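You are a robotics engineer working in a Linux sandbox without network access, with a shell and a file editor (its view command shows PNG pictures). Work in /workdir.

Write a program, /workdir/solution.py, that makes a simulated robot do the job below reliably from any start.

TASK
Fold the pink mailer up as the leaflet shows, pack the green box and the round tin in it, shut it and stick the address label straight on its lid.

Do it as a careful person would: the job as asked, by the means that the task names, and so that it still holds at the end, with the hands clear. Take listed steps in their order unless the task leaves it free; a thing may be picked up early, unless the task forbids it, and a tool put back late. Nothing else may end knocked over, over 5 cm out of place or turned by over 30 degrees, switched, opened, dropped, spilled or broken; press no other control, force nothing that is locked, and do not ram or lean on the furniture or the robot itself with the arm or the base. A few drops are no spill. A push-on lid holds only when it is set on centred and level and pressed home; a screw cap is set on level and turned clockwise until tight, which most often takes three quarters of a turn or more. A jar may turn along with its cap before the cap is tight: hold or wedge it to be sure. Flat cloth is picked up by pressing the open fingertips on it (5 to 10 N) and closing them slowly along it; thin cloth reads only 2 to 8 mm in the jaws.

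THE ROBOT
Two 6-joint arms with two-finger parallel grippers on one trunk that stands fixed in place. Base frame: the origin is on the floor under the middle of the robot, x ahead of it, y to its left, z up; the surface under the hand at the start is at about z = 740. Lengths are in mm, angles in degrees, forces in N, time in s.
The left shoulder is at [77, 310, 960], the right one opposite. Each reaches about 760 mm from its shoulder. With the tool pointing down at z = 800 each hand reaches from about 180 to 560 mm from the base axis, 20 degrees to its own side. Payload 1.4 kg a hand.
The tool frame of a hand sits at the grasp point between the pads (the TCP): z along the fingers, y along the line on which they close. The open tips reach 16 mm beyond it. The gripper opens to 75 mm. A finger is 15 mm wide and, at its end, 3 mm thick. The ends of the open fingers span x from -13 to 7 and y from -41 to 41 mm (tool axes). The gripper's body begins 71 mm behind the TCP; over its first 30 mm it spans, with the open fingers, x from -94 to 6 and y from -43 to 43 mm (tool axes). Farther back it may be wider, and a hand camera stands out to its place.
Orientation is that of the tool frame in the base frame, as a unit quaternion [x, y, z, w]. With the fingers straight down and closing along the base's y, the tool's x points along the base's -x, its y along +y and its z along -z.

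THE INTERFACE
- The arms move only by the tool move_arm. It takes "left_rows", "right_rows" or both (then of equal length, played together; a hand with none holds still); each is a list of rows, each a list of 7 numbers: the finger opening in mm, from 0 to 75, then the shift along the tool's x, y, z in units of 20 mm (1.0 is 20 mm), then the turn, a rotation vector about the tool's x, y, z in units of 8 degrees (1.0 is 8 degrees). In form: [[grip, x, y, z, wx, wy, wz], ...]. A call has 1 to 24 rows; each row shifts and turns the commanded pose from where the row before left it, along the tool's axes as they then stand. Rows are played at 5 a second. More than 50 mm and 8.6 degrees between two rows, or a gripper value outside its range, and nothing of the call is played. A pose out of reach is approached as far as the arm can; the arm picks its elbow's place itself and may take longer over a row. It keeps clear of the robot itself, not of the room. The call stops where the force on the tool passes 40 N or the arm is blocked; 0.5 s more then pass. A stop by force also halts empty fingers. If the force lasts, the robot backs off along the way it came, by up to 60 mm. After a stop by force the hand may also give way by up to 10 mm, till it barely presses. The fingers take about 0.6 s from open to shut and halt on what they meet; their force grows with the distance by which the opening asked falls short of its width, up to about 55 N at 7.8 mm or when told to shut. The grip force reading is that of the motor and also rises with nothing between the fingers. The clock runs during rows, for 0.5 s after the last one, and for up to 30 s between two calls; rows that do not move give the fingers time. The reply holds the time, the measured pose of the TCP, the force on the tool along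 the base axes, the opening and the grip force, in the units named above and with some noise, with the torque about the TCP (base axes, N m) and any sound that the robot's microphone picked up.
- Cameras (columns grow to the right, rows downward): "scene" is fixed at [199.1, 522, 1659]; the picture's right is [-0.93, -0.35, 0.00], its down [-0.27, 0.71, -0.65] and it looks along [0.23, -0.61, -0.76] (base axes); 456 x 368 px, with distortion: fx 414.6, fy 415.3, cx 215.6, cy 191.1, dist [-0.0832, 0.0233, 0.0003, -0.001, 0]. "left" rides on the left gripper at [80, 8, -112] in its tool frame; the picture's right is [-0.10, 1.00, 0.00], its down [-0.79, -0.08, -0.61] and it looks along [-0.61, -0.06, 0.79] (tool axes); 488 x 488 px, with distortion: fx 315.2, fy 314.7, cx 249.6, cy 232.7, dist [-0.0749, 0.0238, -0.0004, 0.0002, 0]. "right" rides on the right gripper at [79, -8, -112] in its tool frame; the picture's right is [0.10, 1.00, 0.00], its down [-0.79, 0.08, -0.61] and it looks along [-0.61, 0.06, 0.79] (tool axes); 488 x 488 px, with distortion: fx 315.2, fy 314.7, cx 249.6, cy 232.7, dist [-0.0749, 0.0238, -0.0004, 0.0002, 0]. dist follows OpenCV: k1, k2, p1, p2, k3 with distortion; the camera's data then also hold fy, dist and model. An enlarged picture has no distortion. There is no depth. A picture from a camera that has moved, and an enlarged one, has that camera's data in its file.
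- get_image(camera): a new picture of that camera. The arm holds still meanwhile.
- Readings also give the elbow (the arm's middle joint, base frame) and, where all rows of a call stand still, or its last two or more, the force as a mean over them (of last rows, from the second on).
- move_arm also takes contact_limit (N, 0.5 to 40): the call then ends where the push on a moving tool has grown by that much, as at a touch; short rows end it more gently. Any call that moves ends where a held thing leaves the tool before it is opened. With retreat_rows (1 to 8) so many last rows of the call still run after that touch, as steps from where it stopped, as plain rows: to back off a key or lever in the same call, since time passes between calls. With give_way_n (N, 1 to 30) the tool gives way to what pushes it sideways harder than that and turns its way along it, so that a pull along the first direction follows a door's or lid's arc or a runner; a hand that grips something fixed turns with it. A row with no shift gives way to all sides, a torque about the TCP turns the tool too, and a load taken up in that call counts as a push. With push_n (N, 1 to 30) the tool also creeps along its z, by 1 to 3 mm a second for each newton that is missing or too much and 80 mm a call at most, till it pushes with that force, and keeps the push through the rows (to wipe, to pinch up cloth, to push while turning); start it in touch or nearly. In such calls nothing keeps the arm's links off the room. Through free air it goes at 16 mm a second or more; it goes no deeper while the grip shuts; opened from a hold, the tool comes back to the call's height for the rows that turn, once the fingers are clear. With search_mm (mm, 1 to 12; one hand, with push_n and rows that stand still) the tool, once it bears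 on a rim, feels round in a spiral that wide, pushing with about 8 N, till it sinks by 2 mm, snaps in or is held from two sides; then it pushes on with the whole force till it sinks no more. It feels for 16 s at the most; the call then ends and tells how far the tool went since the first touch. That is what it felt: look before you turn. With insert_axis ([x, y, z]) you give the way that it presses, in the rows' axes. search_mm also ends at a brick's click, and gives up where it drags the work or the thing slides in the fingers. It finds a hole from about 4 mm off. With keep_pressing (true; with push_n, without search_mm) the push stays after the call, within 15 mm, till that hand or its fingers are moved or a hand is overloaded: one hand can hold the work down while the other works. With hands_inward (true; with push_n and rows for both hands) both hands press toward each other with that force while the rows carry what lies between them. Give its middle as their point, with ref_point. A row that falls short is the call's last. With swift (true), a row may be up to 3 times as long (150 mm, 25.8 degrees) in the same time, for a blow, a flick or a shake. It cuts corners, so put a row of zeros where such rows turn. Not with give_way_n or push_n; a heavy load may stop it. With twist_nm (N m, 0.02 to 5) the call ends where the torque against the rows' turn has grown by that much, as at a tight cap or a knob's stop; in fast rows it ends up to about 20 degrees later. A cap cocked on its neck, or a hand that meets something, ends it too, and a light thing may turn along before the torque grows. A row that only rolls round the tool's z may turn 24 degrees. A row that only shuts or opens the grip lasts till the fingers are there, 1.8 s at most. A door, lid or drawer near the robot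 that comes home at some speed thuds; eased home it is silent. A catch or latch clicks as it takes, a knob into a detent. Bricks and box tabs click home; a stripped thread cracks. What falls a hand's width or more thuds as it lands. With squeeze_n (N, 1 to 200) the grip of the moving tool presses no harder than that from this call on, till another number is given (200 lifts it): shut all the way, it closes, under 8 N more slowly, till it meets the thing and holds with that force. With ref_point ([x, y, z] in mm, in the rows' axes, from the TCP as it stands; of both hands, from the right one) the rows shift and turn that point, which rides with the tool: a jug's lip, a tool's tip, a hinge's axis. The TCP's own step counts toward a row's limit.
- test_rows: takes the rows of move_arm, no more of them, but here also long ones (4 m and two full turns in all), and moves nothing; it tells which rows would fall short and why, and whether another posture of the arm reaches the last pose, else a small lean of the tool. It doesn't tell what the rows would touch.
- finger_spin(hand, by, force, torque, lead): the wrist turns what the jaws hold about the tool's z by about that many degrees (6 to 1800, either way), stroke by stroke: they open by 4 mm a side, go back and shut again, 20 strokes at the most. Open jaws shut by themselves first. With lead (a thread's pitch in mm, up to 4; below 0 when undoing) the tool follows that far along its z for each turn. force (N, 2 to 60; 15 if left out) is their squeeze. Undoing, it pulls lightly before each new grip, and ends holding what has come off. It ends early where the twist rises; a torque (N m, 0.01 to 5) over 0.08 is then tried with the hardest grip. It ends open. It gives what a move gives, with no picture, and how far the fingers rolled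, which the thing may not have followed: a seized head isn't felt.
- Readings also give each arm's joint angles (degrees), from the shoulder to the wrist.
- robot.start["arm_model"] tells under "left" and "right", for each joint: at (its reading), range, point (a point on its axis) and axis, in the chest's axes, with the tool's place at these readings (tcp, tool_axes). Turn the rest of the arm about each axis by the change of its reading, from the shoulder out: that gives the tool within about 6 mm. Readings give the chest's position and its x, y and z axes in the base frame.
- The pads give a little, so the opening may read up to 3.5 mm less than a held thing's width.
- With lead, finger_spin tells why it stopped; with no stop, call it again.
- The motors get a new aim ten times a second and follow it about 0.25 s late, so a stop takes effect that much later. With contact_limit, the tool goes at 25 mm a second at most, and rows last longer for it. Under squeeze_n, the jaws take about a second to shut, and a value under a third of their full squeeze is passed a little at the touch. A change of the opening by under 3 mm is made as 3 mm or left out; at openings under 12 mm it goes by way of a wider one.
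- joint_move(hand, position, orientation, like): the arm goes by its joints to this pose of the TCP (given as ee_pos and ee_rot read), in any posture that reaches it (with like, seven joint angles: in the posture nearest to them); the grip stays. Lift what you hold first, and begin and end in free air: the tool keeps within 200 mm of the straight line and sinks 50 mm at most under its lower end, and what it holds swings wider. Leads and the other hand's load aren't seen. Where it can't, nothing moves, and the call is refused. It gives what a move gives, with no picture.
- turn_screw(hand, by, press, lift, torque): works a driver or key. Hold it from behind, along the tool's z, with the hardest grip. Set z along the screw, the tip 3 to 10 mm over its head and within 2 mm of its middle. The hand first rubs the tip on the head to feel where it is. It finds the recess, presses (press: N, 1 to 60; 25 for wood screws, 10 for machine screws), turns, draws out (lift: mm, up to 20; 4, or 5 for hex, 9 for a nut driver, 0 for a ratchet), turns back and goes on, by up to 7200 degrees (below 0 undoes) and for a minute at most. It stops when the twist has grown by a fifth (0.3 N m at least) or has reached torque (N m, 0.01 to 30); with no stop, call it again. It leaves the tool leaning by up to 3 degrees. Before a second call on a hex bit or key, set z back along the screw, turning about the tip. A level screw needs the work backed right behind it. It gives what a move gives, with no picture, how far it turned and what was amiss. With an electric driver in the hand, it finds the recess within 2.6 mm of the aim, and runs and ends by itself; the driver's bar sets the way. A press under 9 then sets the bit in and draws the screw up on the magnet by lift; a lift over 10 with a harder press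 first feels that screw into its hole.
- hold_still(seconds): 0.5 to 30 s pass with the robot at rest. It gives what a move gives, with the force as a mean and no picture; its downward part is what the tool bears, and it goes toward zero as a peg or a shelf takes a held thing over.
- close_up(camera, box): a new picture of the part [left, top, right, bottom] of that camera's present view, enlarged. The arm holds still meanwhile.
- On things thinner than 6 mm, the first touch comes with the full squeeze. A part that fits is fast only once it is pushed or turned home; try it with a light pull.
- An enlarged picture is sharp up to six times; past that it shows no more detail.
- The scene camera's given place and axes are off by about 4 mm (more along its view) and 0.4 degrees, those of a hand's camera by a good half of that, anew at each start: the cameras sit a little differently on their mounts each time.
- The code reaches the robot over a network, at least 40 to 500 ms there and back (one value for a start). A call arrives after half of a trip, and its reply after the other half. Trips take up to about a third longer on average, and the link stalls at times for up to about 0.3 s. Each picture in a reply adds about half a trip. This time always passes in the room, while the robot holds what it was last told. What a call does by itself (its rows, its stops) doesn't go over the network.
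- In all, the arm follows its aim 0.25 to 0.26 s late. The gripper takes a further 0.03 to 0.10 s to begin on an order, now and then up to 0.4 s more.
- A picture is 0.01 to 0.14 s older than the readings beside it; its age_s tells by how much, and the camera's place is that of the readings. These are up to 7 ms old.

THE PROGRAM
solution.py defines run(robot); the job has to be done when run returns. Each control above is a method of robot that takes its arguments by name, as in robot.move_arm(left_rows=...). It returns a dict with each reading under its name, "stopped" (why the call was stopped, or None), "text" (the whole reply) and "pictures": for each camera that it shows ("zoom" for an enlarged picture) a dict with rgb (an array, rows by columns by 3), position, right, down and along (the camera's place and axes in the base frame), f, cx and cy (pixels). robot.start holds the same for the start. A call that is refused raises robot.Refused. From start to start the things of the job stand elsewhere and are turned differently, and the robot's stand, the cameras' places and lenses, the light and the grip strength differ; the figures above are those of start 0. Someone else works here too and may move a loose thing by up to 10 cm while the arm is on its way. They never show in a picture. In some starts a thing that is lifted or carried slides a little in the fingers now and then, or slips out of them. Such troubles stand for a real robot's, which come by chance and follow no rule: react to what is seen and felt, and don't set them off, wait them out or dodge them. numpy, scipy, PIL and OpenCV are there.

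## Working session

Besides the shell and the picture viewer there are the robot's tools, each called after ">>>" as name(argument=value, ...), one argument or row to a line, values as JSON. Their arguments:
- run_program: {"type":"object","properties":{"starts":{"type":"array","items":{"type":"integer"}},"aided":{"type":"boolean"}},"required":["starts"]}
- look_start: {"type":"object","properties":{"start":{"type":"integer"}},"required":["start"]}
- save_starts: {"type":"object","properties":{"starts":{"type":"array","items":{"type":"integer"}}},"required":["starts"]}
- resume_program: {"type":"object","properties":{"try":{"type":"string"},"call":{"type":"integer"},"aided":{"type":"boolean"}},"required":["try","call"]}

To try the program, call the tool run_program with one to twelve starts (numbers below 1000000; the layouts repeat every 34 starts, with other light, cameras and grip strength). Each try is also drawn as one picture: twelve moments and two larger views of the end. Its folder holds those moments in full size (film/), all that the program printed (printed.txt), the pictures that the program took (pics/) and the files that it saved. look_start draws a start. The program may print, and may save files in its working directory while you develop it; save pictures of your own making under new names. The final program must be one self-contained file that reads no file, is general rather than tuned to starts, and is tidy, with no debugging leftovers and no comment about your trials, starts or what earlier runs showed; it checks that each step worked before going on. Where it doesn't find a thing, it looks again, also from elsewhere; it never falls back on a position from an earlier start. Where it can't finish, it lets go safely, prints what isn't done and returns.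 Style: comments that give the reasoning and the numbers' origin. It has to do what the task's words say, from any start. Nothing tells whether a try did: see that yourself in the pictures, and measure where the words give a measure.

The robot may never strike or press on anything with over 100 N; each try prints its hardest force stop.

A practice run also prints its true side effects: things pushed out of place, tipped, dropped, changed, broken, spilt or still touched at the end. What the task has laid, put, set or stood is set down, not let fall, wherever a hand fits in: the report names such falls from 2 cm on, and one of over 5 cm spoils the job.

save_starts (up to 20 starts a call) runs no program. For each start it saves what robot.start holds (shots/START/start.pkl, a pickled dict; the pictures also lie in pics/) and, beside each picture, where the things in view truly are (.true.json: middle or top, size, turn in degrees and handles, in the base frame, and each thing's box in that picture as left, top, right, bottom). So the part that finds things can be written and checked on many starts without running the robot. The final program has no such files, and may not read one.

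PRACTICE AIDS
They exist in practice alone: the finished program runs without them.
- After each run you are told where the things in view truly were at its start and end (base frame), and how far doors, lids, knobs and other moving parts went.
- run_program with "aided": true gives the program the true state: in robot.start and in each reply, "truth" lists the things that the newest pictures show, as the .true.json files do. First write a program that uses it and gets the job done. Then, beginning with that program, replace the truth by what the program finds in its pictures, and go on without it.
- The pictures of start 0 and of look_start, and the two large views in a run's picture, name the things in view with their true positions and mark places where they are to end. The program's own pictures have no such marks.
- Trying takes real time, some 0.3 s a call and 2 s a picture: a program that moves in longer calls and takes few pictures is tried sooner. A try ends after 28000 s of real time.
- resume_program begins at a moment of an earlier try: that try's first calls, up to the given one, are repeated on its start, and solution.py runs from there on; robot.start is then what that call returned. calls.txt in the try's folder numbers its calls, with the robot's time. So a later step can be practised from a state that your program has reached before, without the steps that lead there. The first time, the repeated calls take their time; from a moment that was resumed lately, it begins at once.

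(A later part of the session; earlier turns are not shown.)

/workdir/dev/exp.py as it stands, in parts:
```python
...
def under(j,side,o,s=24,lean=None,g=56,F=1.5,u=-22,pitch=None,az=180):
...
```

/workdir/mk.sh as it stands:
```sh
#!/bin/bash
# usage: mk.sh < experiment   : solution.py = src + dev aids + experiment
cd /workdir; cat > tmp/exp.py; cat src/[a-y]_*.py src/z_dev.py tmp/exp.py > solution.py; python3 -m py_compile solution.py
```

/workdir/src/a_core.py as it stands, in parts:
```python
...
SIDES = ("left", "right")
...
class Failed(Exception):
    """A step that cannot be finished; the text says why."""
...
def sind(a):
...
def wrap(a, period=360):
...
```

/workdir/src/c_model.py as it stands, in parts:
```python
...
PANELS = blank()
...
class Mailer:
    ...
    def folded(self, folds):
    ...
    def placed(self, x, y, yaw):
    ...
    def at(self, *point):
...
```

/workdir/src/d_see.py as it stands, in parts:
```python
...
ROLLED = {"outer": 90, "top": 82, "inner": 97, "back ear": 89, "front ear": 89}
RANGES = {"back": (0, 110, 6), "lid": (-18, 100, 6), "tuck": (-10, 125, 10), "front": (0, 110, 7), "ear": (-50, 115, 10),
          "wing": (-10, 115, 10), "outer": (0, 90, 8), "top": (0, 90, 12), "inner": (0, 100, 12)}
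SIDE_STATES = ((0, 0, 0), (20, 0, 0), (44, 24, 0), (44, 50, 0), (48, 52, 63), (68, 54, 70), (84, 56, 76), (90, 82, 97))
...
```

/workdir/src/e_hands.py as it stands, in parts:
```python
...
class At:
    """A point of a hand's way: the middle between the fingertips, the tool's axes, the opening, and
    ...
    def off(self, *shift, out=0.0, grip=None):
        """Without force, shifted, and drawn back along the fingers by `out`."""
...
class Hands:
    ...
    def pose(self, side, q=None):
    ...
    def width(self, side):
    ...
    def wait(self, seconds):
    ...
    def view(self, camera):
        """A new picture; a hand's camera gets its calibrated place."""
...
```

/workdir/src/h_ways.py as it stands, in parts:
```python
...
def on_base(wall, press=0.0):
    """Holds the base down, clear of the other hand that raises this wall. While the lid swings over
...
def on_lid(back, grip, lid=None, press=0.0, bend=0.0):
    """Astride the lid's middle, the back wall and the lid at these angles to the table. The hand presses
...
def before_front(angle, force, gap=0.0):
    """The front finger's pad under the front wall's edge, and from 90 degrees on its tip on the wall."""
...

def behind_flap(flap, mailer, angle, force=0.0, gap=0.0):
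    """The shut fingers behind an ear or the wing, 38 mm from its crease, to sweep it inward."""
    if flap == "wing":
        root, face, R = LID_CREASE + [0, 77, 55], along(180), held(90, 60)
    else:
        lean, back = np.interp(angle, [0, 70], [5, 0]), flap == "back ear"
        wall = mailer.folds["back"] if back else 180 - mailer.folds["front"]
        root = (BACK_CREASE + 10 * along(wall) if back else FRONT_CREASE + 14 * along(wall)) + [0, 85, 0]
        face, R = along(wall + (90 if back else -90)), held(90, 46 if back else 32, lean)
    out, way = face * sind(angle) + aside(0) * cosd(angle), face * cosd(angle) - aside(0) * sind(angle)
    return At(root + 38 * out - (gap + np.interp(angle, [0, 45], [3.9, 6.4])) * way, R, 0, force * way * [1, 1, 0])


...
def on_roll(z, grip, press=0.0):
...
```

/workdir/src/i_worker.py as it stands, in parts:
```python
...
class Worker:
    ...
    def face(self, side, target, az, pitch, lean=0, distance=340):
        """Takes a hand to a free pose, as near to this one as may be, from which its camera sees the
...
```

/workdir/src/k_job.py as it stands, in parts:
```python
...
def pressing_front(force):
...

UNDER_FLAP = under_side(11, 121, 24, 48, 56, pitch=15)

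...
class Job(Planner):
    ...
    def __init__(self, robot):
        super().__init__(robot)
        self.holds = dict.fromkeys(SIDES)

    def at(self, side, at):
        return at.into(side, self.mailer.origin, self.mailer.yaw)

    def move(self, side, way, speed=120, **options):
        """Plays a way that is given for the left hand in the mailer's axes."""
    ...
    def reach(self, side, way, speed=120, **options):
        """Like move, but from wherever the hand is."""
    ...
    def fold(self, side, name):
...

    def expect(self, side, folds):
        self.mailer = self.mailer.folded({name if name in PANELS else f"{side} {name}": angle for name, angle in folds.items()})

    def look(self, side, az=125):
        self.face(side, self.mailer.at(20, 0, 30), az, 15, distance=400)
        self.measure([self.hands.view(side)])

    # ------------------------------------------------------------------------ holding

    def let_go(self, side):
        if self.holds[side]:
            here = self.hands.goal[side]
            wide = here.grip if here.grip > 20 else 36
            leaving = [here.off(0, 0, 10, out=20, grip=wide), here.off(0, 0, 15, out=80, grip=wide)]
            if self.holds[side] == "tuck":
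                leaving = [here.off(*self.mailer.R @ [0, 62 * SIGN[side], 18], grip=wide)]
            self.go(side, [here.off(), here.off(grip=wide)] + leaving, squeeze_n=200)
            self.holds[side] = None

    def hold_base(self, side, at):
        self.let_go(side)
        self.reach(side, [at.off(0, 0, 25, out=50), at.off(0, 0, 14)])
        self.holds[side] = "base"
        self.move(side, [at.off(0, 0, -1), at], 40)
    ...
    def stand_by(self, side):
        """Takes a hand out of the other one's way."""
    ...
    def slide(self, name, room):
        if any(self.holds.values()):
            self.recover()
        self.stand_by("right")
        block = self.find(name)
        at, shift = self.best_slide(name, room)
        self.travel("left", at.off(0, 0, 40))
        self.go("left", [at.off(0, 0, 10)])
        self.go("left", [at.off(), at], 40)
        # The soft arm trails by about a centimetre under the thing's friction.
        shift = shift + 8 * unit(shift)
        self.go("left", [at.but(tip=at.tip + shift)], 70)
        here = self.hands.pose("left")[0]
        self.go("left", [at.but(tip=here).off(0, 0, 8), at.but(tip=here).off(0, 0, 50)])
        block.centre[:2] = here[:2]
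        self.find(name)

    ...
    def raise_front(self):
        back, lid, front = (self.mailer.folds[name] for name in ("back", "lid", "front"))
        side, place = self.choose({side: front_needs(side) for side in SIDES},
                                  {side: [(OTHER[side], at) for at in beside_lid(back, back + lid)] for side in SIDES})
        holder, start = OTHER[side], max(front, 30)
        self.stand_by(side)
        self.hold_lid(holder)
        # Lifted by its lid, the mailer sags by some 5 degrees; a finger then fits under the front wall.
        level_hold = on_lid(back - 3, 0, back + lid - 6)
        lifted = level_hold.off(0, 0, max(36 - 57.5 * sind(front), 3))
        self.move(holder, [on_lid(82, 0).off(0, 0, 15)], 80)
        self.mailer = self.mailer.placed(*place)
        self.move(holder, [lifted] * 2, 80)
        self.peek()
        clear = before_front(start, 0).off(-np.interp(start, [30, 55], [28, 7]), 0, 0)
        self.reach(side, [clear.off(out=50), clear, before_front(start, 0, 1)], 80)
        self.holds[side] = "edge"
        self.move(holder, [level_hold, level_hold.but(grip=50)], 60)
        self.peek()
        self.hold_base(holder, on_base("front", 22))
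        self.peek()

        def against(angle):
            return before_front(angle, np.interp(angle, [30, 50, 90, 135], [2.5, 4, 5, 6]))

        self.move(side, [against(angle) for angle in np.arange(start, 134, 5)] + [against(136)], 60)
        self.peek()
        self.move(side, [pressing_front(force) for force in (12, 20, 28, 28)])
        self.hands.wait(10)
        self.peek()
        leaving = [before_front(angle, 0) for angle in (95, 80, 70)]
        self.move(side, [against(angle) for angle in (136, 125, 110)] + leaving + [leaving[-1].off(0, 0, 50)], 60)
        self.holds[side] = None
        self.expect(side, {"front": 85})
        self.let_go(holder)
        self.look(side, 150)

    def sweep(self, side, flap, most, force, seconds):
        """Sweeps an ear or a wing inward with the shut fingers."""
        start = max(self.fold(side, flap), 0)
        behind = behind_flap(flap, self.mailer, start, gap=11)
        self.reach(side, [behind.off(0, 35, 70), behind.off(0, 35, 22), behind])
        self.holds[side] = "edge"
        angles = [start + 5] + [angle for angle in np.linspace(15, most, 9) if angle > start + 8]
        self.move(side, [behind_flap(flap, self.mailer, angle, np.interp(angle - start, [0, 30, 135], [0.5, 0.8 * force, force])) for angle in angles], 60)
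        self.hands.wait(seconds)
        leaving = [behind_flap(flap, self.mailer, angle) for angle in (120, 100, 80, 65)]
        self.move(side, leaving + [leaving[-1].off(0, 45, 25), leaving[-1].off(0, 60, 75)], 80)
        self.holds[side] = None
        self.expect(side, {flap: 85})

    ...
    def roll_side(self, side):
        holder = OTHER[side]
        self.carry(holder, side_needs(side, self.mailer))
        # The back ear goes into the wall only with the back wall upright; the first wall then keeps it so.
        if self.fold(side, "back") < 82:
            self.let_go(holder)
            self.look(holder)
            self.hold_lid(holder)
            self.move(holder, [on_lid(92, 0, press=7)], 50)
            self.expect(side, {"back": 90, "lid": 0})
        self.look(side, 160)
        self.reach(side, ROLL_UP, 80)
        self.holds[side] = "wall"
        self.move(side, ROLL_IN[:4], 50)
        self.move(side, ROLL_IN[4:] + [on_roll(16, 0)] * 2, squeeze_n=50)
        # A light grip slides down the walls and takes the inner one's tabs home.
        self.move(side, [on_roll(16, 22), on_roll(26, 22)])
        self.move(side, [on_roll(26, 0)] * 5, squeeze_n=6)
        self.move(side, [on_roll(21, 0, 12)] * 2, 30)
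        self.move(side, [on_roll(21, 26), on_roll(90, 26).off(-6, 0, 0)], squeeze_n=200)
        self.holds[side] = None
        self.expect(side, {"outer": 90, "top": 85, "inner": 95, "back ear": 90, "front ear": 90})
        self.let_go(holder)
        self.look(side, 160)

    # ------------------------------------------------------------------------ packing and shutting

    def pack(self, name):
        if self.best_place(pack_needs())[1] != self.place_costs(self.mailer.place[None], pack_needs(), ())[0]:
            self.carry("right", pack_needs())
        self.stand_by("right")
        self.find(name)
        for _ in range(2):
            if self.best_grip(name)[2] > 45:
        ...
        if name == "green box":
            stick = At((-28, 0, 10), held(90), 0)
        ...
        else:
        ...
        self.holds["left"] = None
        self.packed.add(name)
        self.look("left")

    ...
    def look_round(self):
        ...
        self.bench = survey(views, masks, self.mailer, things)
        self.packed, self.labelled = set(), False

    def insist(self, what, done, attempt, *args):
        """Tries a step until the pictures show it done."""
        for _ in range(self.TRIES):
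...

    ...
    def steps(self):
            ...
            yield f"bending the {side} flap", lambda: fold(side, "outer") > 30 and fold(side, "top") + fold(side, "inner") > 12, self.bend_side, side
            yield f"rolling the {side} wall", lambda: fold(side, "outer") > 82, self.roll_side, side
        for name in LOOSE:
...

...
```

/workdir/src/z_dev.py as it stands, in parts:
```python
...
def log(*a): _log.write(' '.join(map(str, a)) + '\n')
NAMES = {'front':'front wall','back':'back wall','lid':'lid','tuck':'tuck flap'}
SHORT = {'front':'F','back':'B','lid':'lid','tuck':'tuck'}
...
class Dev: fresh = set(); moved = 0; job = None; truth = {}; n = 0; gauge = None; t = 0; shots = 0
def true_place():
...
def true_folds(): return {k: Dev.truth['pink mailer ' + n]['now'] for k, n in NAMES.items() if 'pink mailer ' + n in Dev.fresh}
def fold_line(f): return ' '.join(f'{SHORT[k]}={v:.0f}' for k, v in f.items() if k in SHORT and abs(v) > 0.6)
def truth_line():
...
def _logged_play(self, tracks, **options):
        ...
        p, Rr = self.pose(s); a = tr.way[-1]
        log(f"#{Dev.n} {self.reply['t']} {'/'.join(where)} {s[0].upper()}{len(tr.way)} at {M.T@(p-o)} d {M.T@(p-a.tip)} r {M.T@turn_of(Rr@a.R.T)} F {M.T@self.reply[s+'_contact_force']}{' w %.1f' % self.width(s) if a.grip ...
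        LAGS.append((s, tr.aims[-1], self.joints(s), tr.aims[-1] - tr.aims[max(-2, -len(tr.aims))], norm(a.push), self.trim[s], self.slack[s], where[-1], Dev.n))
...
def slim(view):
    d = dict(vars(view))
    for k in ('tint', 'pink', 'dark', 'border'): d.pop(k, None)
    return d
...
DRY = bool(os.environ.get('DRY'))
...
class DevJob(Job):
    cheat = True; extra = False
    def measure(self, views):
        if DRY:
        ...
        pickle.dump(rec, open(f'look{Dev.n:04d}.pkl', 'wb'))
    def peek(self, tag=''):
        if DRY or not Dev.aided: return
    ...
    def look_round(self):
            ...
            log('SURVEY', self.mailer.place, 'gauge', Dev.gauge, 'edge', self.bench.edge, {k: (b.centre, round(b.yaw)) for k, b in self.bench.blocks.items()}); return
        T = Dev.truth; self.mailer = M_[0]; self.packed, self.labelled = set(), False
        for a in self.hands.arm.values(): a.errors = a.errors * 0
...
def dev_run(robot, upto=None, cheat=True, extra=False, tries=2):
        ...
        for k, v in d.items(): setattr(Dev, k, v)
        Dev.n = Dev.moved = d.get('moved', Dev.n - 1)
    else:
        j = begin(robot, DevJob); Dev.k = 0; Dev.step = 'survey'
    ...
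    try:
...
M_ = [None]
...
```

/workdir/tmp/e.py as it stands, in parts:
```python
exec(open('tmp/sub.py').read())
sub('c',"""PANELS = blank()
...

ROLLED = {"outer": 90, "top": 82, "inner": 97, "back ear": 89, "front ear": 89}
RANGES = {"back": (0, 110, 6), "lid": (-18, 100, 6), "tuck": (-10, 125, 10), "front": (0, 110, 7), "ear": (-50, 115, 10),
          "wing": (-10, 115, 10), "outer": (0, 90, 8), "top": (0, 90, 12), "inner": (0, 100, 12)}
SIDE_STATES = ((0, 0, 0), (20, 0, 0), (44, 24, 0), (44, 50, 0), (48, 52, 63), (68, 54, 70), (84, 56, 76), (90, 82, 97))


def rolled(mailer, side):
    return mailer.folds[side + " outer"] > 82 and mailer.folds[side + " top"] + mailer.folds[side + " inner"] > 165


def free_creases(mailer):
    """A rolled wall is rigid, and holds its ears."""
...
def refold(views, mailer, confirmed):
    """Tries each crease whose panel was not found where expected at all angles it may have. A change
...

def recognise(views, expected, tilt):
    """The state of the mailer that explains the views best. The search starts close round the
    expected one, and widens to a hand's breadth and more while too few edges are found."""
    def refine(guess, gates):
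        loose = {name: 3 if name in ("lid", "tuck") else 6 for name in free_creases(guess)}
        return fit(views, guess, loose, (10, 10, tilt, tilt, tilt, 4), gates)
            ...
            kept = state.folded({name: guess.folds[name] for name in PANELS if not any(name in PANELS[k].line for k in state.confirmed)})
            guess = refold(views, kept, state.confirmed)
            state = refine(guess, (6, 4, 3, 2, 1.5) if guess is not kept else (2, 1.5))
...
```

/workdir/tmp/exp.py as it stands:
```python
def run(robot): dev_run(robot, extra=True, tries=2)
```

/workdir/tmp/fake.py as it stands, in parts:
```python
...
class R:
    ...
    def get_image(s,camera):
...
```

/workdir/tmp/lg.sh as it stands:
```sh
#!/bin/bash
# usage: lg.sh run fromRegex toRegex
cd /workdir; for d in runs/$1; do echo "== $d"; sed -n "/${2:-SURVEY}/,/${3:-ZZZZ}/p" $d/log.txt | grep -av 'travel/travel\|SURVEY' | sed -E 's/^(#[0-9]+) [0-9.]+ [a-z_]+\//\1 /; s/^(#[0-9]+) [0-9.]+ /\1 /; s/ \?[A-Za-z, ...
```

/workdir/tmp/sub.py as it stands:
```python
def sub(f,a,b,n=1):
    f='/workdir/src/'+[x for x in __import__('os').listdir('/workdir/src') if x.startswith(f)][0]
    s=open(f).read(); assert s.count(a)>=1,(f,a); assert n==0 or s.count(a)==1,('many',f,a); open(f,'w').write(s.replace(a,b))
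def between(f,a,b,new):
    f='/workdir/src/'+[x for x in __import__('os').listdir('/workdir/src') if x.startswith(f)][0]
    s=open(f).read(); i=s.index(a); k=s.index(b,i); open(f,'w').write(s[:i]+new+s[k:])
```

```bash
cd /workdir && for d in runs/09[5-8]*; do if grep -aq 'ck1 @' $d/log.txt 2>/dev/null; then echo "$d: $(grep -a -B1 'ck1 @' $d/log.txt | head -1 | grep -ao ' B=[0-9]*\| lid=-*[0-9]*' | tr -d '\n') | $(sed -n '/ck1 @/,/ck2 @/p' $d/log.txt | grep -a '>>' | head -3 | sed -E 's/ \?.*//; s/.*>> //; s/ [LR][a-z]+=-?[0-9]+//g; s/tuck=-?[0-9]+//' | tr '\n' '|')"; fi; done; cat tmp/tm.py
```

```text
runs/096_start162:  B=81 lid=-2 | [401.2 -29.4  15.4] tilt 2 F=1 B=72 |[403.2 -28.4  16.4] tilt 8 F=1 B=80 lid=-1 |[409.1 -33.5  16.4] tilt 0 F=16 B=78 lid=-1 |
runs/097_start171:  | [343.6 -23.3  24.5] tilt 20 B=27 lid=56 |[386.3   6.1  24.5] tilt 0 B=33 lid=40 |[387.3  10.1  24.5] tilt 0 B=32 lid=44|
runs/097_start172:  | [348.9  25.1 -21.8] tilt 19 B=26 lid=55|
runs/097_start173:  lid=65 | 
runs/097_start175:  | [360.  -43.5 -16.3] tilt 3 B=22 lid=46|[364.1 -47.5 -15.3] tilt 0 F=1 B=24 lid=49 |[364.1 -47.5 -15.3] tilt 0 F=1 lid=49|
runs/097_start179:  | [363.7  41.8 -15.1] tilt 2 B=31 lid=32|[365.7  40.8 -14.1] tilt 0 F=1 B=33 lid=32|[366.7  40.8 -15.1] tilt 0 lid=33|
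runs/097_start184:  | [349.2 -67.7 -21. ] tilt 21 B=28 lid=56|[350.2 -69.7 -21. ] tilt 20 F=1 B=30 lid=61|[350.2 -69.7 -21. ] tilt 20 F=1 B=22 lid=63|
runs/097_start187:  lid=64 | 
runs/097_start196:  lid=64 | 
runs/097_start198:  lid=64 | 
runs/098_start207:  B=78 lid=1 | [395.1 -28.3 -13.8] tilt 3 B=72|[395.1 -29.3 -13.8] tilt 7 F=1 B=79|[407.1 -29.4 -17.8] tilt 0 F=12 B=78|
runs/098_start213:  B=78 | [390.9  18.7 -20.2] tilt 1 B=71 |[390.9  17.7 -21.2] tilt 11 F=1 B=79 |[394.9  18.7 -23.2] tilt 1 F=22 B=73|
runs/098_start218:  B=76 lid=1 | [393.2 -61.4 -16.1] tilt 0 B=71|[394.2 -61.4 -16.1] tilt 10 F=1 B=79|[401.2 -59.4 -18.1] tilt 0 F=17 B=74|
runs/098_start221:  B=82 lid=1 | [391.   19.1 -16.1] tilt 6 B=71 |[399.   17.1 -17.1] tilt 5 F=1 B=80 lid=-1 |[405.   17.1 -18.1] tilt 0 F=8 B=79 lid=-1|
runs/098_start232:  B=77 | [391.1  -7.1  10.8] tilt 1 B=72|[392.1  -6.1  11.8] tilt 11 F=1 B=80|[400.2 -10.   14.8] tilt 0 F=17 B=72|
exec(open('/workdir/tmp/load.py').read())
SH={'front':'F','back':'B','lid':'lid','tuck':'tuck'}
for s in SIDES:
    for a,k in (('front ear','fe'),('back ear','be'),('outer','o'),('top','t'),('inner','i'),('wing','w')): SH[f'{s} {a}']=s[0].upper()+k
def one(f):
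    r=pickle.load(open(f,'rb')); vs=[unslim(v) for v in r['views']]
    prior=Mailer((0,0,TABLE),np.eye(3),r['prior'][1]).placed(*r['prior'][0]); t0=time.process_time()
    m=recognise(vs,prior,6 if 'lid' in r['holds'].values() and prior.folds['back']<82 else 0.5); dt=time.process_time()-t0
    tp,tf=r['truth'][:2] if 'truth' in r else (m.place,{})
    return f,r,vs,prior,m,tp,tf,dt
def line(f):
    f,r,vs,prior,m,tp,tf,dt=one(f); e=m.place-tp
    bad={SH[k]:(round(m.folds[k]),round(v)) for k,v in tf.items() if abs(m.folds[k]-v)>(4 if k in('back','front','lid') else 9)}
    chg={SH[k]:(round(prior.folds[k]),round(v)) for k,v in m.folds.items() if k not in tf and k in SH and abs(prior.folds[k]-v)>12}
    return (bool(bad) or norm(e[:2])>4 or abs(e[2])>1.6 or m.support<.7, f"{f[5:8]}_{f.split('start')[1].replace('/look0',' ')[:-4]} {vs[0].side[0]} sup {m.support:.2f} n {m.found} err {np.round(e).astype(int)} mv {norm((tp-prior.place)[:2]):.0f} {bad or ''} {'chg '+str(chg) if chg else ''}".replace("'",''), dt, e, m.support)
if __name__=='__main__':
    from multiprocessing import Pool
    fs=sorted(f for p in sys.argv[1:] for f in glob.glob(f'runs/{p}/look*.pkl'))
    out=Pool(2).map(line,fs)
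    for o in out:
        if o[0]: print(o[1][:170])
    print(len(out),'looks',sum(o[0] for o in out),'bad; time mean/max',np.mean([o[2] for o in out]),np.max([o[2] for o in out]),'err rms',np.sqrt(np.median([o[3]**2 for o in out],0)),'sup',np.percentile([o[4] for o in out],[10,50,90]))
```

```bash
cd /workdir && W=170 tmp/lg.sh "098*218" 'ck7' 'ZZZ' | head -24; grep -a -n -B8 -A3 'heard' runs/065*/log.txt | cut -c1-190 | head -60
```

```text
== runs/098_start218
#275 ===== ck7 @272 rolling the left wall
 PLAN [358.2 -113.4 -5.1] -> [358.2 -113.4 -5.1] cost 0 () 0.0s
#280 LOOK l true [358.2 -113.4 -5.1] tilt 0 F=87 B=87 lid=1 tuck=-1 Lfe=94 Lbe=87 Lo=43 Ro=83 Rt=56 Ri=76 | moved [0 0 0] 
#282 roll_side L15 at [-18.1 69.4 67.6] d [-2.1 -1.3 3.4] r [-1 0 -0.4] F [-0.9 5 -0.3] w 47.2 
#283 roll_side L9 at [-13 72.8 19.2] d [3 -1.2 5.2] r [-0.3 -0.9 -0.3] F [-0.7 -0.1 3.5] w 31.8 
#284 roll_side L4 at [-12.4 84.6 18.2] d [1.6 -0.4 2.2] r [-0.1 -0.4 0.2] F [-2.5 1.5 0.6] w 8.4 
#285 roll_side L2 at [-16.3 87.7 19.6] d [-2.3 2.7 -6.4] r [0.4 0.4 0.1] F [-2.5 3.2 -0.9] w 21.6 
#286 roll_side L5 at [-14.7 85.2 24.9] d [-0.7 0.2 -1.1] r [-0.2 0.3 0.1] F [3.5 -5.4 0.2] w 8.6 
 ! heard: click, click
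#287 roll_side L6 at [-18.9 84.7 15.4] d [-4.9 -0.3 -5.6] r [-0.3 0.8 -0.4] F [0.2 -0.4 7.5] w 9.6 
#288 roll_side L8 at [-19.9 84 89.5] d [0.1 -1 -0.5] r [-0.3 0.2 -0.1] F [-0.1 1.3 -2.9] w 25.6 
#289 let_go R8 at [-57.4 -99 112.2] d [0.2 -1.3 0.4] r [0 -0.4 0 ] F [1 0.4 -1.8] w 35.6 
#293 LOOK l true [347.1 -166.4 -6.1] tilt 0 F=88 B=88 tuck=-1 Lt=82 Rfe=88 Rbe=88 Ro=51 Rt=52 Ri=63 | moved [-11.1 -53 -1 ] 
#293 ===== ck8 @290 packing the green box
 PLAN [347.1 -166.4 -6.1] -> [342 -83 -6.1] cost 4 () 0.2s
 PLAN [347.1 -166.4 -6.1] -> [342 -83 -6.1] cost 4 () 0.2s
#296 hold_front R4 at [-26.6 -30.2 59.9] d [30.2 14.8 22.6] r [4.4 -7 1 ] F [-1.8 -2.9 13 ] w 29.6 
#297 hold_front R5 at [-19.6 -30.2 59.8] d [35.6 14.8 22.5] r [4.1 -8.5 1.2] F [-0.6 0.2 19.1] w 0.0 
 PRINT packing the green box: the front wall is not in the jaws
#298 let_go R8 at [-71.3 -100.2 105.3] d [-14 -1.6 -6.5] r [-0.9 3.5 -0.2] F [0.9 0.5 -1.9] w 36.0 
#303 LOOK l true [356.2 -132.4 -8.1] tilt 0 F=89 tuck=-1 Lfe=90 Lo=90 Lt=82 Li=97 Lw=6 Rt=46 Ri=63 | moved [9 34 -2] 
 PLAN [356.2 -132.4 -8.1] -> [350 -83 -8.1] cost 2 () 0.2s
 PLAN [356.2 -132.4 -8.1] -> [350 -83 -8.1] cost 2 () 0.2s
6-    NEAR L lid:-0 tuck:-2 left wing:-1 
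7-    NEAR R right outer:2 right top:2 
8-#192 350.7 R at [-10.9 -84.1  22.2] d [3.1 0.9 6.2] r [-0.2 -1.4 -0.3] F [-2.8 -2.1  4.9] w 8.7 g 26.0 
9-#193   >> M[356.0, -22.0, 742.0] -2.0 tilt 0 Rfe=90 Ri=111 Ro=90 Rt=69 Lw=2 Rbe=90 lid=2 F=86 tuck=1 Lbe=86
10-    NEAR L lid:-1 tuck:-3 left wing:-2 
11-    NEAR R right outer:-1 right top:-3 right inner:-3 
12-#194 352.1 R at [-11.5 -80.3  25.5] d [ 2.5  4.7 -0.5] r [ 0.7 -0.8  0.1] F [ 2.   2.8 -3.5] w 21.8 g 1.1 
13-#195 354.6 R at [-12.3 -84.2  25.7] d [ 1.7  0.8 -0.3] r [-0.2 -0.4  0.1] F [ 0.7  0.6 -0.2] w 9.2 g 4.9 
14:    ! heard: click, click
15-#196 356.4 R at [-14.1 -84.1  20.3] d [-0.1  0.9 -0.7] r [ 0.  -0.   0.2] F [0.2 2.2 8.6] w 9.5 g 5.8 
16-#197   >> M[355.0, -22.0, 741.0] -2.0 tilt 0 Rfe=90 Ri=99 Ro=90 Lw=2 Rt=82 Rbe=90 lid=2 F=88 tuck=1 Lbe=86
17-    NEAR L lid:-0 tuck:-2 left wing:-2 
--
49-#221   >> M[359.0, -48.0, 741.0] 0.0 tilt 0 Lt=54 Li=9 Rfe=90 Lfe=91 Lo=90 F=88 Rt=82 Ri=97 Ro=90 Lbe=90 Lw=3
50-#222 396.8 L at [-12.8  72.5  25.5] d [ 3.2 -1.5 11.5] r [-0.6  0.4  0.1] F [ 1.7 -2.9  3.5] w 30.6 g 1.1 
51-#223   >> M[359.0, -48.0, 741.0] 0.0 tilt 0 Lfe=90 Li=50 Lo=90 Lt=99 Rfe=90 Lbe=90 F=88 Rt=82 Ri=97 Ro=90 Rbe=90
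52-#224 398.4 L at [-12.   83.6  26.2] d [ 2.  -1.4 10.2] r [-0.4  0.6  0.1] F [ 0.8 -2.1  4.7] w 8.5 g 50.9 
53-#225   >> M[360.0, -48.0, 741.0] 0.0 tilt 0 Lfe=90 Li=107 Lo=90 Lt=73 Rfe=90 Lbe=90 F=88 Rt=82 Ri=97 Ro=90 Rbe=90
54-    NEAR L left top:1 left inner:1 
55-#226 399.6 L at [-13.6  86.8  26.7] d [0.4 1.8 0.7] r [0.1 1.2 0.2] F [-0.6 -1.2 -3.5] w 21.4 g 0.1 
56-#227 402.0 L at [-14.2  84.8  27.4] d [-0.2 -0.2  1.4] r [-0.   1.4  0.3] F [ 0.1 -0.3 -0.3] w 9.4 g 9.9 
57:    ! heard: click, click
58-#228 404.3 L at [-16.7  84.9  24.2] d [-2.7 -0.1  3.2] r [-0.2  1.9 -0.1] F [-0.4  0.4 11.6] w 9.4 g 7.9 
59-#229   >> M[359.0, -48.0, 741.0] 0.0 tilt 0 Lfe=90 Li=99 Lo=90 Lt=81 Rfe=90 Lbe=90 F=88 Rt=82 Ri=97 Ro=90 Rbe=90
60-    NEAR L left outer:2 left top:0 left inner:0 
```

```bash
cd /workdir && cat src/g_bench.py; sed -n 1,40p src/a_core.py; grep -n "^def \|^class \|    def " src/a_core.py src/b_shape.py src/f_calibrate.py | cut -d: -f3- | tr '\n' ';'
```

```text
# ---------------------------------------------------------------------------- the bench

def chroma(view):
    """The logarithms of red and of blue over green; shade and exposure leave them alone."""
    c = np.log(cv2.GaussianBlur(view.rgb.astype(np.float32), (0, 0), 0.7) + 1)
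    return c[..., [0, 2]] - c[..., 1:2]


def table_colour(views):
    """The table's chroma in one camera, taken from a band round the flat blank."""
    bands = []
    for view in views:
        away = cv2.distanceTransform((~view.pink).astype(np.uint8), cv2.DIST_L2, 3)
        bands.append(chroma(view)[(away > 6) & (away < 14) & ~view.dark & (view.rgb.max(-1) < 250)])
    return np.median(np.vstack(bands), 0)


def colour_masks(view, table):
    """Against the table's chroma, white and grey read (0.10, -0.09) and the green box (-0.3, -0.19)."""
    red, blue = np.moveaxis(chroma(view) - table, -1, 0)
    light = cv2.GaussianBlur(view.rgb[..., 1], (0, 0), 0.7).astype(float)
    bare = (np.hypot(red, blue) < 0.065) & (light > 85)
    level = np.median(light[bare]) if bare.sum() > 2000 else 1.05 * np.median(light[view.pink | (light > 120)])
    pale = (red - blue > 0.085) & (red > 0) & (red < 0.25)
    # Blur gives the dark box's outermost pixel the colour of its brighter surroundings.
    green = cv2.dilate(((red + blue < -0.2) & (blue < -0.03) & (light > 12)).astype(np.uint8), np.ones((3, 3)))
    return {"bare": bare & (light > 0.6 * level), "dark": light < 0.7 * level, "green box": green,
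            "tin": pale & (light > 0.55 * level), "label": pale & (light > min(1.02 * level, 235))}


BOX_CORNERS = grid([-0.5, 0.5], [-0.5, 0.5], [-0.5, 0.5])
ROUND = np.c_[cosd(np.arange(0, 360, 15)), sind(np.arange(0, 360, 15))]
# Each thing's size, the height of its middle over the table, and the corners of what shows of it
# (the tin's side mirrors the table, so only its lid counts).
THINGS = {"green box": (vec(106, 41, 18), 9, BOX_CORNERS),
          "tin": (vec(44, 44, 17), 8.5, np.c_[ROUND / 2, np.full(len(ROUND), 0.5)]),
          "label": (vec(80, 60, 0.3), 75.3, BOX_CORNERS)}


def spot(view, masks, name, floor=TABLE):
    """The patch of the thing's colour whose outline fits its shape best, as a Block; None if none fits
    to 2 mm. Outlines are compared by how far they reach in each of 24 directions."""
    size, height, corners = THINGS[name]
    mask = cv2.morphologyEx(masks[name].astype(np.uint8), cv2.MORPH_OPEN, cv2.getStructuringElement(cv2.MORPH_ELLIPSE, (5, 5)))
    found = []
    for patch in cv2.findContours(mask, cv2.RETR_LIST, cv2.CHAIN_APPROX_NONE)[0]:
        pixels = patch[:, 0].astype(float)
        if len(pixels) < 40 or not view.within(pixels).all():
            continue
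        middle, sides, yaw = cv2.minAreaRect(view.onto(pixels, floor + height + size[2] / 2)[:, :2].astype(np.float32))
        if not 0.75 < max(sides) / size[0] < 1.8 or not 0.75 < min(sides) / size[1] < 1.8:
            continue
        reach, scale = (pixels @ ROUND.T).max(0) + 0.5, norm(view.eye - [*middle, floor]) / view.focal[0]

        def misses(x):
            return scale * ((view.project(corners * size @ rz(x[2]).T + [*x[:2], floor + height]) @ ROUND.T).max(0) - reach)

        best = least_squares(misses, [*middle, yaw + 90 * (sides[0] < sides[1])], loss="soft_l1")
        block = Block((*best.x[:2], floor + height), wrap(best.x[2], 180), size)
        block.misfit, block.range = np.sqrt(np.mean(best.fun ** 2)), scale * view.focal[0]
        # Other white cards do not lie on a dark feeder.
        beside = view.project(block.centre + grid([10, 30, 50], [-42, 42], [0]) @ rz(block.yaw).T)
        if block.misfit < 2 and (name != "label" or pick(masks["dark"], beside).mean() > 0.6):
            found.append(block)
    return min(found, key=lambda block: block.misfit, default=None)


class Bench:
    """What stands round the mailer: heights over a grid of the table, and a few known blocks."""

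    CELL, CORNER, SHAPE = 10.0, vec(60, -700, TABLE), (85, 141, 40)
    CELLS = CORNER + CELL * grid(range(SHAPE[0]), range(SHAPE[1]), [0])

    def __init__(self, heights, edge=0.0):
        self.heights, self.edge, self.blocks = heights.reshape(self.SHAPE[:2]), edge, {}
        solid = self.CELL * np.arange(self.SHAPE[2]) < self.heights[..., None]
        self.field = self.CELL * (distance_transform_edt(~solid) - distance_transform_edt(solid).clip(1) + 0.5)

    def gap(self, spheres, skip=()):
        cells = np.moveaxis((spheres[..., :3] - self.CORNER) / self.CELL, -1, 0)
        gap = (map_coordinates(self.field, cells, order=1, mode="nearest") - spheres[..., 3]).min(-1)
        return np.min([gap] + [block.gap(spheres) for name, block in self.blocks.items() if name not in skip], 0)

    def note(self, name, block):
        self.blocks[name] = block
        if name == "label":  # it sticks out 25 mm from the top of its feeder
            self.blocks["feeder"] = Block(block.at(43, 0, -38), block.yaw, (118, 120, 75))


def survey(views, masks, blank, things):
    """The bench as these views show it: there is free air along every ray that ends on bare table."""
    levels = np.arange(0, 101, 10)
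    voxels = Bench.CELLS[:, None] + np.outer(levels, UP)
    flat = np.c_[Bench.CELLS, np.zeros(len(Bench.CELLS))][:, None]
    free, under = np.zeros(voxels.shape[:2], bool), blank.gap(flat) < 8
    for view, mask in zip(views, masks):
        # Opening the mask drops small blue patches, as on the leaflet; closing it drops the thin leads.
        bare = cv2.morphologyEx(mask["bare"].astype(np.uint8), cv2.MORPH_OPEN, np.ones((9, 9))) > 0
        free |= pick(bare, view.project(voxels)) & (norm(voxels - view.eye) < 3 * (view.eye[2] - voxels[..., 2]))
    clear = free[:, 0] | under
    for name, block in things.items():  # these have blocks of their own
        block = Block(block.at(43, 0, -75), block.yaw, (150, 150, 9)) if name == "label" else block
        clear |= block.gap(flat) < 25
    clear = clear.reshape(Bench.SHAPE[:2])
    x = Bench.CELLS[:, 0].reshape(clear.shape)
    edge = np.percentile(x[free[:, 0].reshape(clear.shape).argmax(0), 0][50:95], 20)
    clear |= x < edge + 40
    heights = np.where(free.any(1), levels[free.argmax(1)], 110).reshape(clear.shape)
    # What hides the table's far side is taken for an easel that leans back at 65 degrees.
    seen_to = np.maximum.accumulate(np.where(clear, x, 0), 0)
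    easel = np.where(seen_to > edge + 100, 20 + 2.2 * (x - np.maximum(seen_to, 450)), 0)
    heights = np.where(heights > 100, np.maximum(110, easel), heights)
    # The stand's plate may hide the table's near part; it reaches at least as far as the blank does.
    bench = Bench(np.where(clear, 0, heights), min(edge, blank.points("rim")[:, 0].min()))
    for name, block in things.items():
        bench.note(name, block)
    return bench
import re
from contextlib import suppress

import cv2
import numpy as np
from scipy.ndimage import distance_transform_edt, map_coordinates
from scipy.optimize import least_squares
from scipy.spatial import cKDTree
from scipy.spatial.transform import Rotation

SIDES = ("left", "right")
SIGN = {"left": 1, "right": -1}
OTHER = {"left": "right", "right": "left"}
UP = np.array([0.0, 0.0, 1.0])
TABLE = 740.0
TIP = 16.0  # the fingertips reach this far beyond the TCP


class Failed(Exception):
    """A step that cannot be finished; the text says why."""


# ---------------------------------------------------------------------------- geometry
# All of it works on single values and on stacks of them. Angles are in degrees.

def vec(*x):
    return np.array(x, float)


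def norm(v):
    return np.linalg.norm(v, axis=-1)


def unit(v):
    return v / np.maximum(norm(v), 1e-9)[..., None]


def cross(a, b):
    a, b = np.asarray(a, float), np.asarray(b, float)
    return a[..., [1, 2, 0]] * b[..., [2, 0, 1]] - a[..., [2, 0, 1]] * b[..., [1, 2, 0]]
class Failed(Exception):;def vec(*x):;def norm(v):;def unit(v):;def cross(a, b):;def apply(R, v):;def inverse(R):;def sind(a):;def cosd(a):;def atand(y, x):;def wrap(a, period=360):;def turn(rotvec):;def turn_of(R):;def rx(a):;def ry(a):;def rz(a):;def held(az, pitch=0.0, lean=0.0):;def grid(*axes):;class Arm:;    def __init__(self, start, side):;    def chain(self, q):;    def real(self, q, errors=None):;    def camera(self, q, mount, errors=None):;    def ideal(self, p, R):;    def solve(self, tip, R, rounds=4):;    def lead(self, q, push, twist=(0, 0, 0)):;    def allowed(self, q):;    def nearest(self, q, tip):;    def margin(self, q):;def hand_spheres(opening):;def hand_at(p, R, opening):;def links_at(p, R, P, A):;def arm_at(chain, opening):;def sphere_gap(a, b):;def corner_gap(beyond, spheres):;def body_gap(spheres):;class Block:;    def __init__(self, centre, yaw, size):;    def at(self, *offset):;    def gap(self, spheres):;def calibrate(arms, sights, place):;    def misfits(x):;
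```

```bash
cd /workdir && cp -r src old/src_ctx9a && cat > tmp/e1.py <<'EOF'
exec(open('tmp/sub.py').read())
between('d','def rolled(mailer, side)','def recognise', '''def refold(views, mailer, confirmed, gains):
    """Tries each crease whose panel was not found where expected at all angles it may have. A change
    must be worth so many edge points as `gains` tells, so a panel that does not show is left as it is."""
    def agreement(state):
        return sum(view.agreement(state) for view in views)

    def attempt(name, changes):
        nonlocal mailer, best
        score, state = max(((agreement(state), state) for state in map(mailer.folded, changes)), key=lambda pair: pair[0])
        if score > best + gains[name]:
            mailer, best = state, score

    best = agreement(mailer)
    for side in SIDES:
        names = [f"{side} {name}" for name in ("outer", "top", "inner")]
        if names[2] in gains and names[2] not in confirmed:
            attempt(names[0], [dict(zip(names, state)) for state in SIDE_STATES])
    for name in gains:
        if name.replace("top", "inner") not in confirmed or name == "back" and "lid" not in confirmed:
            first, last, step = RANGES[name.split()[-1]]
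            attempt(name, [{name: angle} for angle in range(first, last + 1, step)])
            if name == "back":  # the wall alone, the lid keeping its direction
                attempt(name, [{"back": mailer.folds["back"] + d, "lid": mailer.folds["lid"] - d} for d in range(-30, 31, 6)])
    return mailer


''')
sub('d','def recognise(views, expected, tilt):','def recognise(views, expected, tilt, gains):')
sub('d','''    expected one, and widens to a hand's breadth and more while too few edges are found."""''','''    expected one, and widens to a hand's breadth and more while too few edges are found.
    Only the creases named in `gains` may have changed."""''')
sub('d','for name in free_creases(guess)}','for name in gains}')
sub('d','guess = refold(views, kept, state.confirmed)','guess = refold(views, kept, state.confirmed, gains)')
sub('d','''ROLLED = {"outer": 90, "top": 82, "inner": 97, "back ear": 89, "front ear": 89}
''','')
sub('d','(68, 54, 70), (84, 56, 76), (90, 82, 97))','(68, 54, 70), (84, 56, 76))')

sub('k','''        self.holds = dict.fromkeys(SIDES)
''','''        self.holds = dict.fromkeys(SIDES)
        self.worked, self.locked = set(), set()  # creases bent since the last look, and those that can move no more
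        self.packed, self.labelled = set(), False
''')
sub('k','''        self.packed, self.labelled = set(), False

    def insist''','''
    def insist''')
between('k','    def expect(self','    # ------------------------------------------------------------------------ holding','''    def expect(self, side, folds, locked=False):
        folds = {name if name in PANELS else f"{side} {name}": angle for name, angle in folds.items()}
        self.mailer = self.mailer.folded(folds)
        (self.locked if locked else self.worked).update(folds)

    def measure(self, views):
        """A crease that no hand has worked on needs stronger evidence for a change than one just bent."""
        fixed = self.locked | {"base"} | ({"front"} & set(self.holds.values()))
        gains = {name: 6 if name in self.worked else 20 for name in PANELS if name not in fixed}
        hanging = "lid" in self.holds.values() and self.mailer.folds["back"] < 82
        return recognise(views, self.mailer, 6 if hanging else 0.5, gains)

    def look(self, side, az=125):
        """Finds the mailer and its folds anew; if the picture does not bear them out, also from elsewhere."""
        views = []
        for az, pitch, distance in ((az, 15, 400), (az + (45 if az < 140 else -45), 8, 440), (110, 25, 480)):
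            self.face(side, self.mailer.at(20, 0, 30), az, pitch, distance=distance)
            views.append(self.hands.view(side))
            state = self.measure(views)
            if state.support > 0.65:
                break
        if state.support < 0.4:
            raise Failed("the mailer cannot be made out")
        self.mailer, self.worked = state.placed(*state.place), set()
        return views[-1]

''')
# front
sub('k','''        # Lifted by its lid, the mailer sags by some 5 degrees; a finger then fits under the front wall.
        level_hold = on_lid(back - 3, 0, back + lid - 6)
        lifted = level_hold.off(0, 0, max(36 - 57.5 * sind(front), 3))
''','''        # Hanging by its lid, the mailer sags till the back crease is at 72 degrees or less. Held 3 degrees
        # nose up and lifted, it lets a finger in under the front wall.
        hang = min(back - 4, 72) - 3
        level_hold = on_lid(hang + 2, 0, hang + lid)
        lifted = level_hold.off(0, 0, max(41 - 57.5 * sind(front), 3))
''')
sub('k','''        clear = before_front(start, 0).off(-np.interp(start, [30, 55], [28, 7]), 0, 0)
        self.reach(side, [clear.off(out=50), clear, before_front(start, 0, 1)], 80)
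''','''        under = before_front(start, 0, 1).off(np.interp(start, [30, 55], [4, 0]), 0, 3)
        clear = under.off(-np.interp(start, [30, 55], [32, 7]), 0, 2)
        self.reach(side, [clear.off(out=50), clear, under], 80)
''')
sub('k','''        self.hold_base(holder, on_base("front", 22))
        self.peek()
''','''        self.mailer = self.mailer.placed(*self.mailer.at(7, 0, 0)[:2], self.mailer.yaw)  # it slides a little down the finger
        self.hold_base(holder, on_base("front", 22))
        self.peek()
''')
sub('k','''        self.move(side, [pressing_front(force) for force in (12, 20, 28, 28)])
        self.hands.wait(10)
''','''        # At 135 degrees the crease jams, and yields by some 10 more under a force that varies. Bent
        # farther than that, the wall would press its ears back against the side flaps.
        jammed = self.hands.pose(side)[0][2]
        for force in (10, 14, 18, 21, 24, 28):
            self.move(side, [pressing_front(force)] * 2)
            self.peek()
            if jammed - self.hands.pose(side)[0][2] > 6:
                break
        self.hands.wait(10)
''')
# ears
sub('h','def behind_flap(flap, mailer, angle, force=0.0, gap=0.0):','def behind_flap(flap, mailer, angle, force=0.0, gap=0.0, reach=38):')
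sub('h','''    return At(root + 38 * out - (gap + np.interp(angle, [0, 45], [3.9, 6.4])) * way, R, 0, force * way * [1, 1, 0])''',
'''    tip = root + reach * out - (gap + np.interp(angle, [0, 45], [3.9, 6.4])) * way
    return At((*tip[:2], max(tip[2], 12)), R, 0, force * way * [1, 1, 0])  # the finger's corner is 5 mm lower''')
sub('h','''38 mm from its crease, to sweep''','''`reach` from its crease, to sweep''')
sub('k','''        start = max(self.fold(side, flap), 0)
        behind = behind_flap(flap, self.mailer, start, gap=11)
        self.reach(side, [behind.off(0, 35, 70), behind.off(0, 35, 22), behind])
        self.holds[side] = "edge"
        angles = [start + 5] + [angle for angle in np.linspace(15, most, 9) if angle > start + 8]
''','''        start = self.fold(side, flap) - 8
        behind, beyond = (behind_flap(flap, self.mailer, start, gap=11, reach=reach) for reach in (38, 73))
        self.reach(side, [beyond.off(0, 0, 70), beyond.off(0, 0, 22)])
        self.holds[side] = "edge"
        self.move(side, [behind], 70)
        angles = [start + 10] + [angle for angle in np.linspace(15, most, 9) if angle > start + 14]
''')
# roll
between('k','''        # A light grip slides down''','''    # ------------------------------------------------------------------------ packing''','''        latched = self.seat_tabs(side)
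        self.move(side, [on_roll(21, 26), on_roll(90, 26).off(-6, 0, 0)], squeeze_n=200)
        self.holds[side] = None
        if latched:
            self.expect(side, ROLLED, locked=True)
        else:
            self.expect(side, {"outer": 68, "top": 54, "inner": 70, "back ear": 90, "front ear": 90})
        self.let_go(holder)
        self.look(side, 160)

    def seat_tabs(self, side):
        """A light grip slides down both walls and takes the inner one's tabs home. Tells whether they clicked."""
        for squeeze in (5, 3, 8):
            self.move(side, [on_roll(18, 22), on_roll(28, 22)], squeeze_n=200)
            self.move(side, [on_roll(28, 0)] * 5, squeeze_n=squeeze)
            for press in (13, 24):
                if "click" not in self.hands.heard:
                    self.move(side, [on_roll(21, 0, press)] * 2, 30)
            if "click" in self.hands.heard:
                return True
        return False

''')
sub('k','''        self.holds[side] = "wall"
''','''        self.holds[side], self.hands.heard = "wall", ""
''')
sub('k','''UNDER_FLAP = under_side''','''ROLLED = {"outer": 90, "top": 82, "inner": 97, "back ear": 89, "front ear": 89, "front": 88, "back": 89}
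UNDER_FLAP = under_side''')
sub('k','lambda: fold(side, "outer") > 82, self.roll_side','lambda: f"{side} inner" in self.locked, self.roll_side')
sub('k','''        self.stand_by("right")
        self.look("left")

    def steps''','''        self.worked = set(PANELS)
        self.stand_by("right")
        self.look("left")

    def steps''')
between('z','    def measure(self, views):','    def peek(','''    def look(self, side, az=125):
        if DRY:
            self.face(side, self.mailer.at(20, 0, 30), az, 15, distance=400); M_[0] = self.mailer; return
        return super().look(side, az)
    def measure(self, views):
        prior = self.mailer; t0 = time.process_time()
        got = Job.measure(self, views); side = views[0].side; dt = time.process_time() - t0
        rec = dict(n=Dev.n, step=Dev.step, views=[slim(v) for v in views], prior=(prior.place, prior.folds), holds=dict(self.holds), worked=set(self.worked), locked=set(self.locked))
        if Dev.aided:
            if len(true_folds()) < len(NAMES): self.hands.robot.get_image(camera='scene')
            tp, tf = true_place(), true_folds(); tp[2] = prior.yaw + wrap(tp[2] - prior.yaw, 180)
            rec['truth'] = tp, tf, Dev.truth['pink mailer']['tilt'], Dev.truth['pink mailer']['centre'][2]
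            bad = {SHORT[k]: round(got.folds[k] - v) for k, v in tf.items() if abs(got.folds[k] - v) > 5}
            log(f'#{Dev.n} LOOK {side[0]} sup {got.support:.2f} err', np.round(got.place - tp), str(bad).replace("'", ''), 'moved', np.round(tp - prior.place), 'true', truth_line(), f'| {dt:.1f}s')
        else: log(f'#{Dev.n} LOOK {side[0]} sup {got.support:.2f} moved', np.round(got.place - prior.place), got.place, fold_line(got.folds), f'| {dt:.1f}s')
        rec['got'] = got.place, got.folds
        for v in rec['views']: v['rgb'] = cv2.imencode('.png', v['rgb'])[1]
        pickle.dump(rec, open(f'look{Dev.n:04d}.pkl', 'wb'))
        return got
''')
sub('z',"for k in ('tint', 'pink', 'dark', 'border')","for k in ('tint', 'pink', 'dark', 'border', 'votes', 'tree')")
sub('z',"T = Dev.truth; self.mailer = M_[0]; self.packed, self.labelled = set(), False","T = Dev.truth; self.mailer = M_[0]")
sub('z',"        Dev.n = Dev.moved = d.get('moved', Dev.n - 1)\n    else","        Dev.n = Dev.moved = d.get('moved', Dev.n - 1); j.mailer = j.mailer.folded({})\n        for a in ('worked', 'locked'): vars(j).setdefault(a, set())\n    else")
sub('z',"{' w %.1f' % self.width(s) if a.grip < 74 else ''}","{' w %.1f' % self.width(s) if a.grip < 74 else ''}{' g %.0f' % self.reply[s+'_grip_force'] if a.grip < 1 and self.width(s) > 1 else ''}")
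EOF
python3 tmp/e1.py && echo "def run(robot): dev_run(robot, tries=2)" | ./mk.sh && cat tmp/dryall.sh && grep -n "def unslim" -A8 tmp/load.py && grep -n "heard" tmp/dry*.py
```

```text
#!/bin/bash
cd /workdir; printf '%s\n' "$@" | xargs -P2 -I{} sh -c 'python3 tmp/fake.py {} > tmp/dry/out{}.txt 2>&1'
for n in "$@"; do echo "== $n: $(grep -ac SLIDE tmp/dry/$n/log.txt) slides; costs $(grep -a 'PLAN.*()' tmp/dry/$n/log.txt | sed 's/.*cost \([0-9]*\).*/\1/' | awk '$1>15' | tr '\n' ' ') $(tail -1 tmp/dry/$n/log.txt | cut -c1-100)"; grep -a 'PRINT\|! travel' tmp/dry/$n/log.txt | sort | uniq -c | head -4 | cut -c1-150; done
23:def unslim(d):
24-    if d['rgb'].ndim<3: d=dict(d,rgb=cv2.imdecode(d['rgb'],1))
25-    v=View(dict(rgb=d['rgb'],position=d['eye'],right=d['R'][:,0],down=d['R'][:,1],along=d['R'][:,2],f=d['focal'][0],fy=d['focal'][1],cx=d['middle'][0],cy=d['middle'][1],dist=d['dist']),d['robot'])
26-    for k in ('side','joints','mount'):
27-        if k in d: setattr(v,k,d[k])
28-    return v
29-def dataset(r):
30-    D=pickle.load(open(f'/workdir/runs/{r}/data.pkl','rb')); n=int(r.split('start')[1]); T=truth0(n); t=T['pink mailer']
31-    a=vec(*t['centre'][:2],t['yaw']+90); b=D['place']; G={}grep: tmp/dry*.py: No such file or directory
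```

```bash
cd /workdir && cat > tmp/e2.py <<'EOF'
exec(open('tmp/sub.py').read())
sub('z',"    def peek(self, tag=''):","    def seat_tabs(self, side): return super().seat_tabs(side) or DRY\n    def peek(self, tag=''):")
sub('k','''        self.packed.add(name)
        self.look("left")''','''        self.packed.add(name)
        self.look("left", 100)''')
EOF
python3 tmp/e2.py && echo "def run(robot): dev_run(robot, tries=2)" | ./mk.sh && time tmp/dryall.sh 5 14
```

```text
== 5: 0 slides; costs  #274 607.6 ===== END @274 cpu 8
== 14: 0 slides; costs 18 30  #282 616.4 ===== END @282 cpu 9
real	0m8.852s
user	0m16.642s
sys	0m0.204s
```

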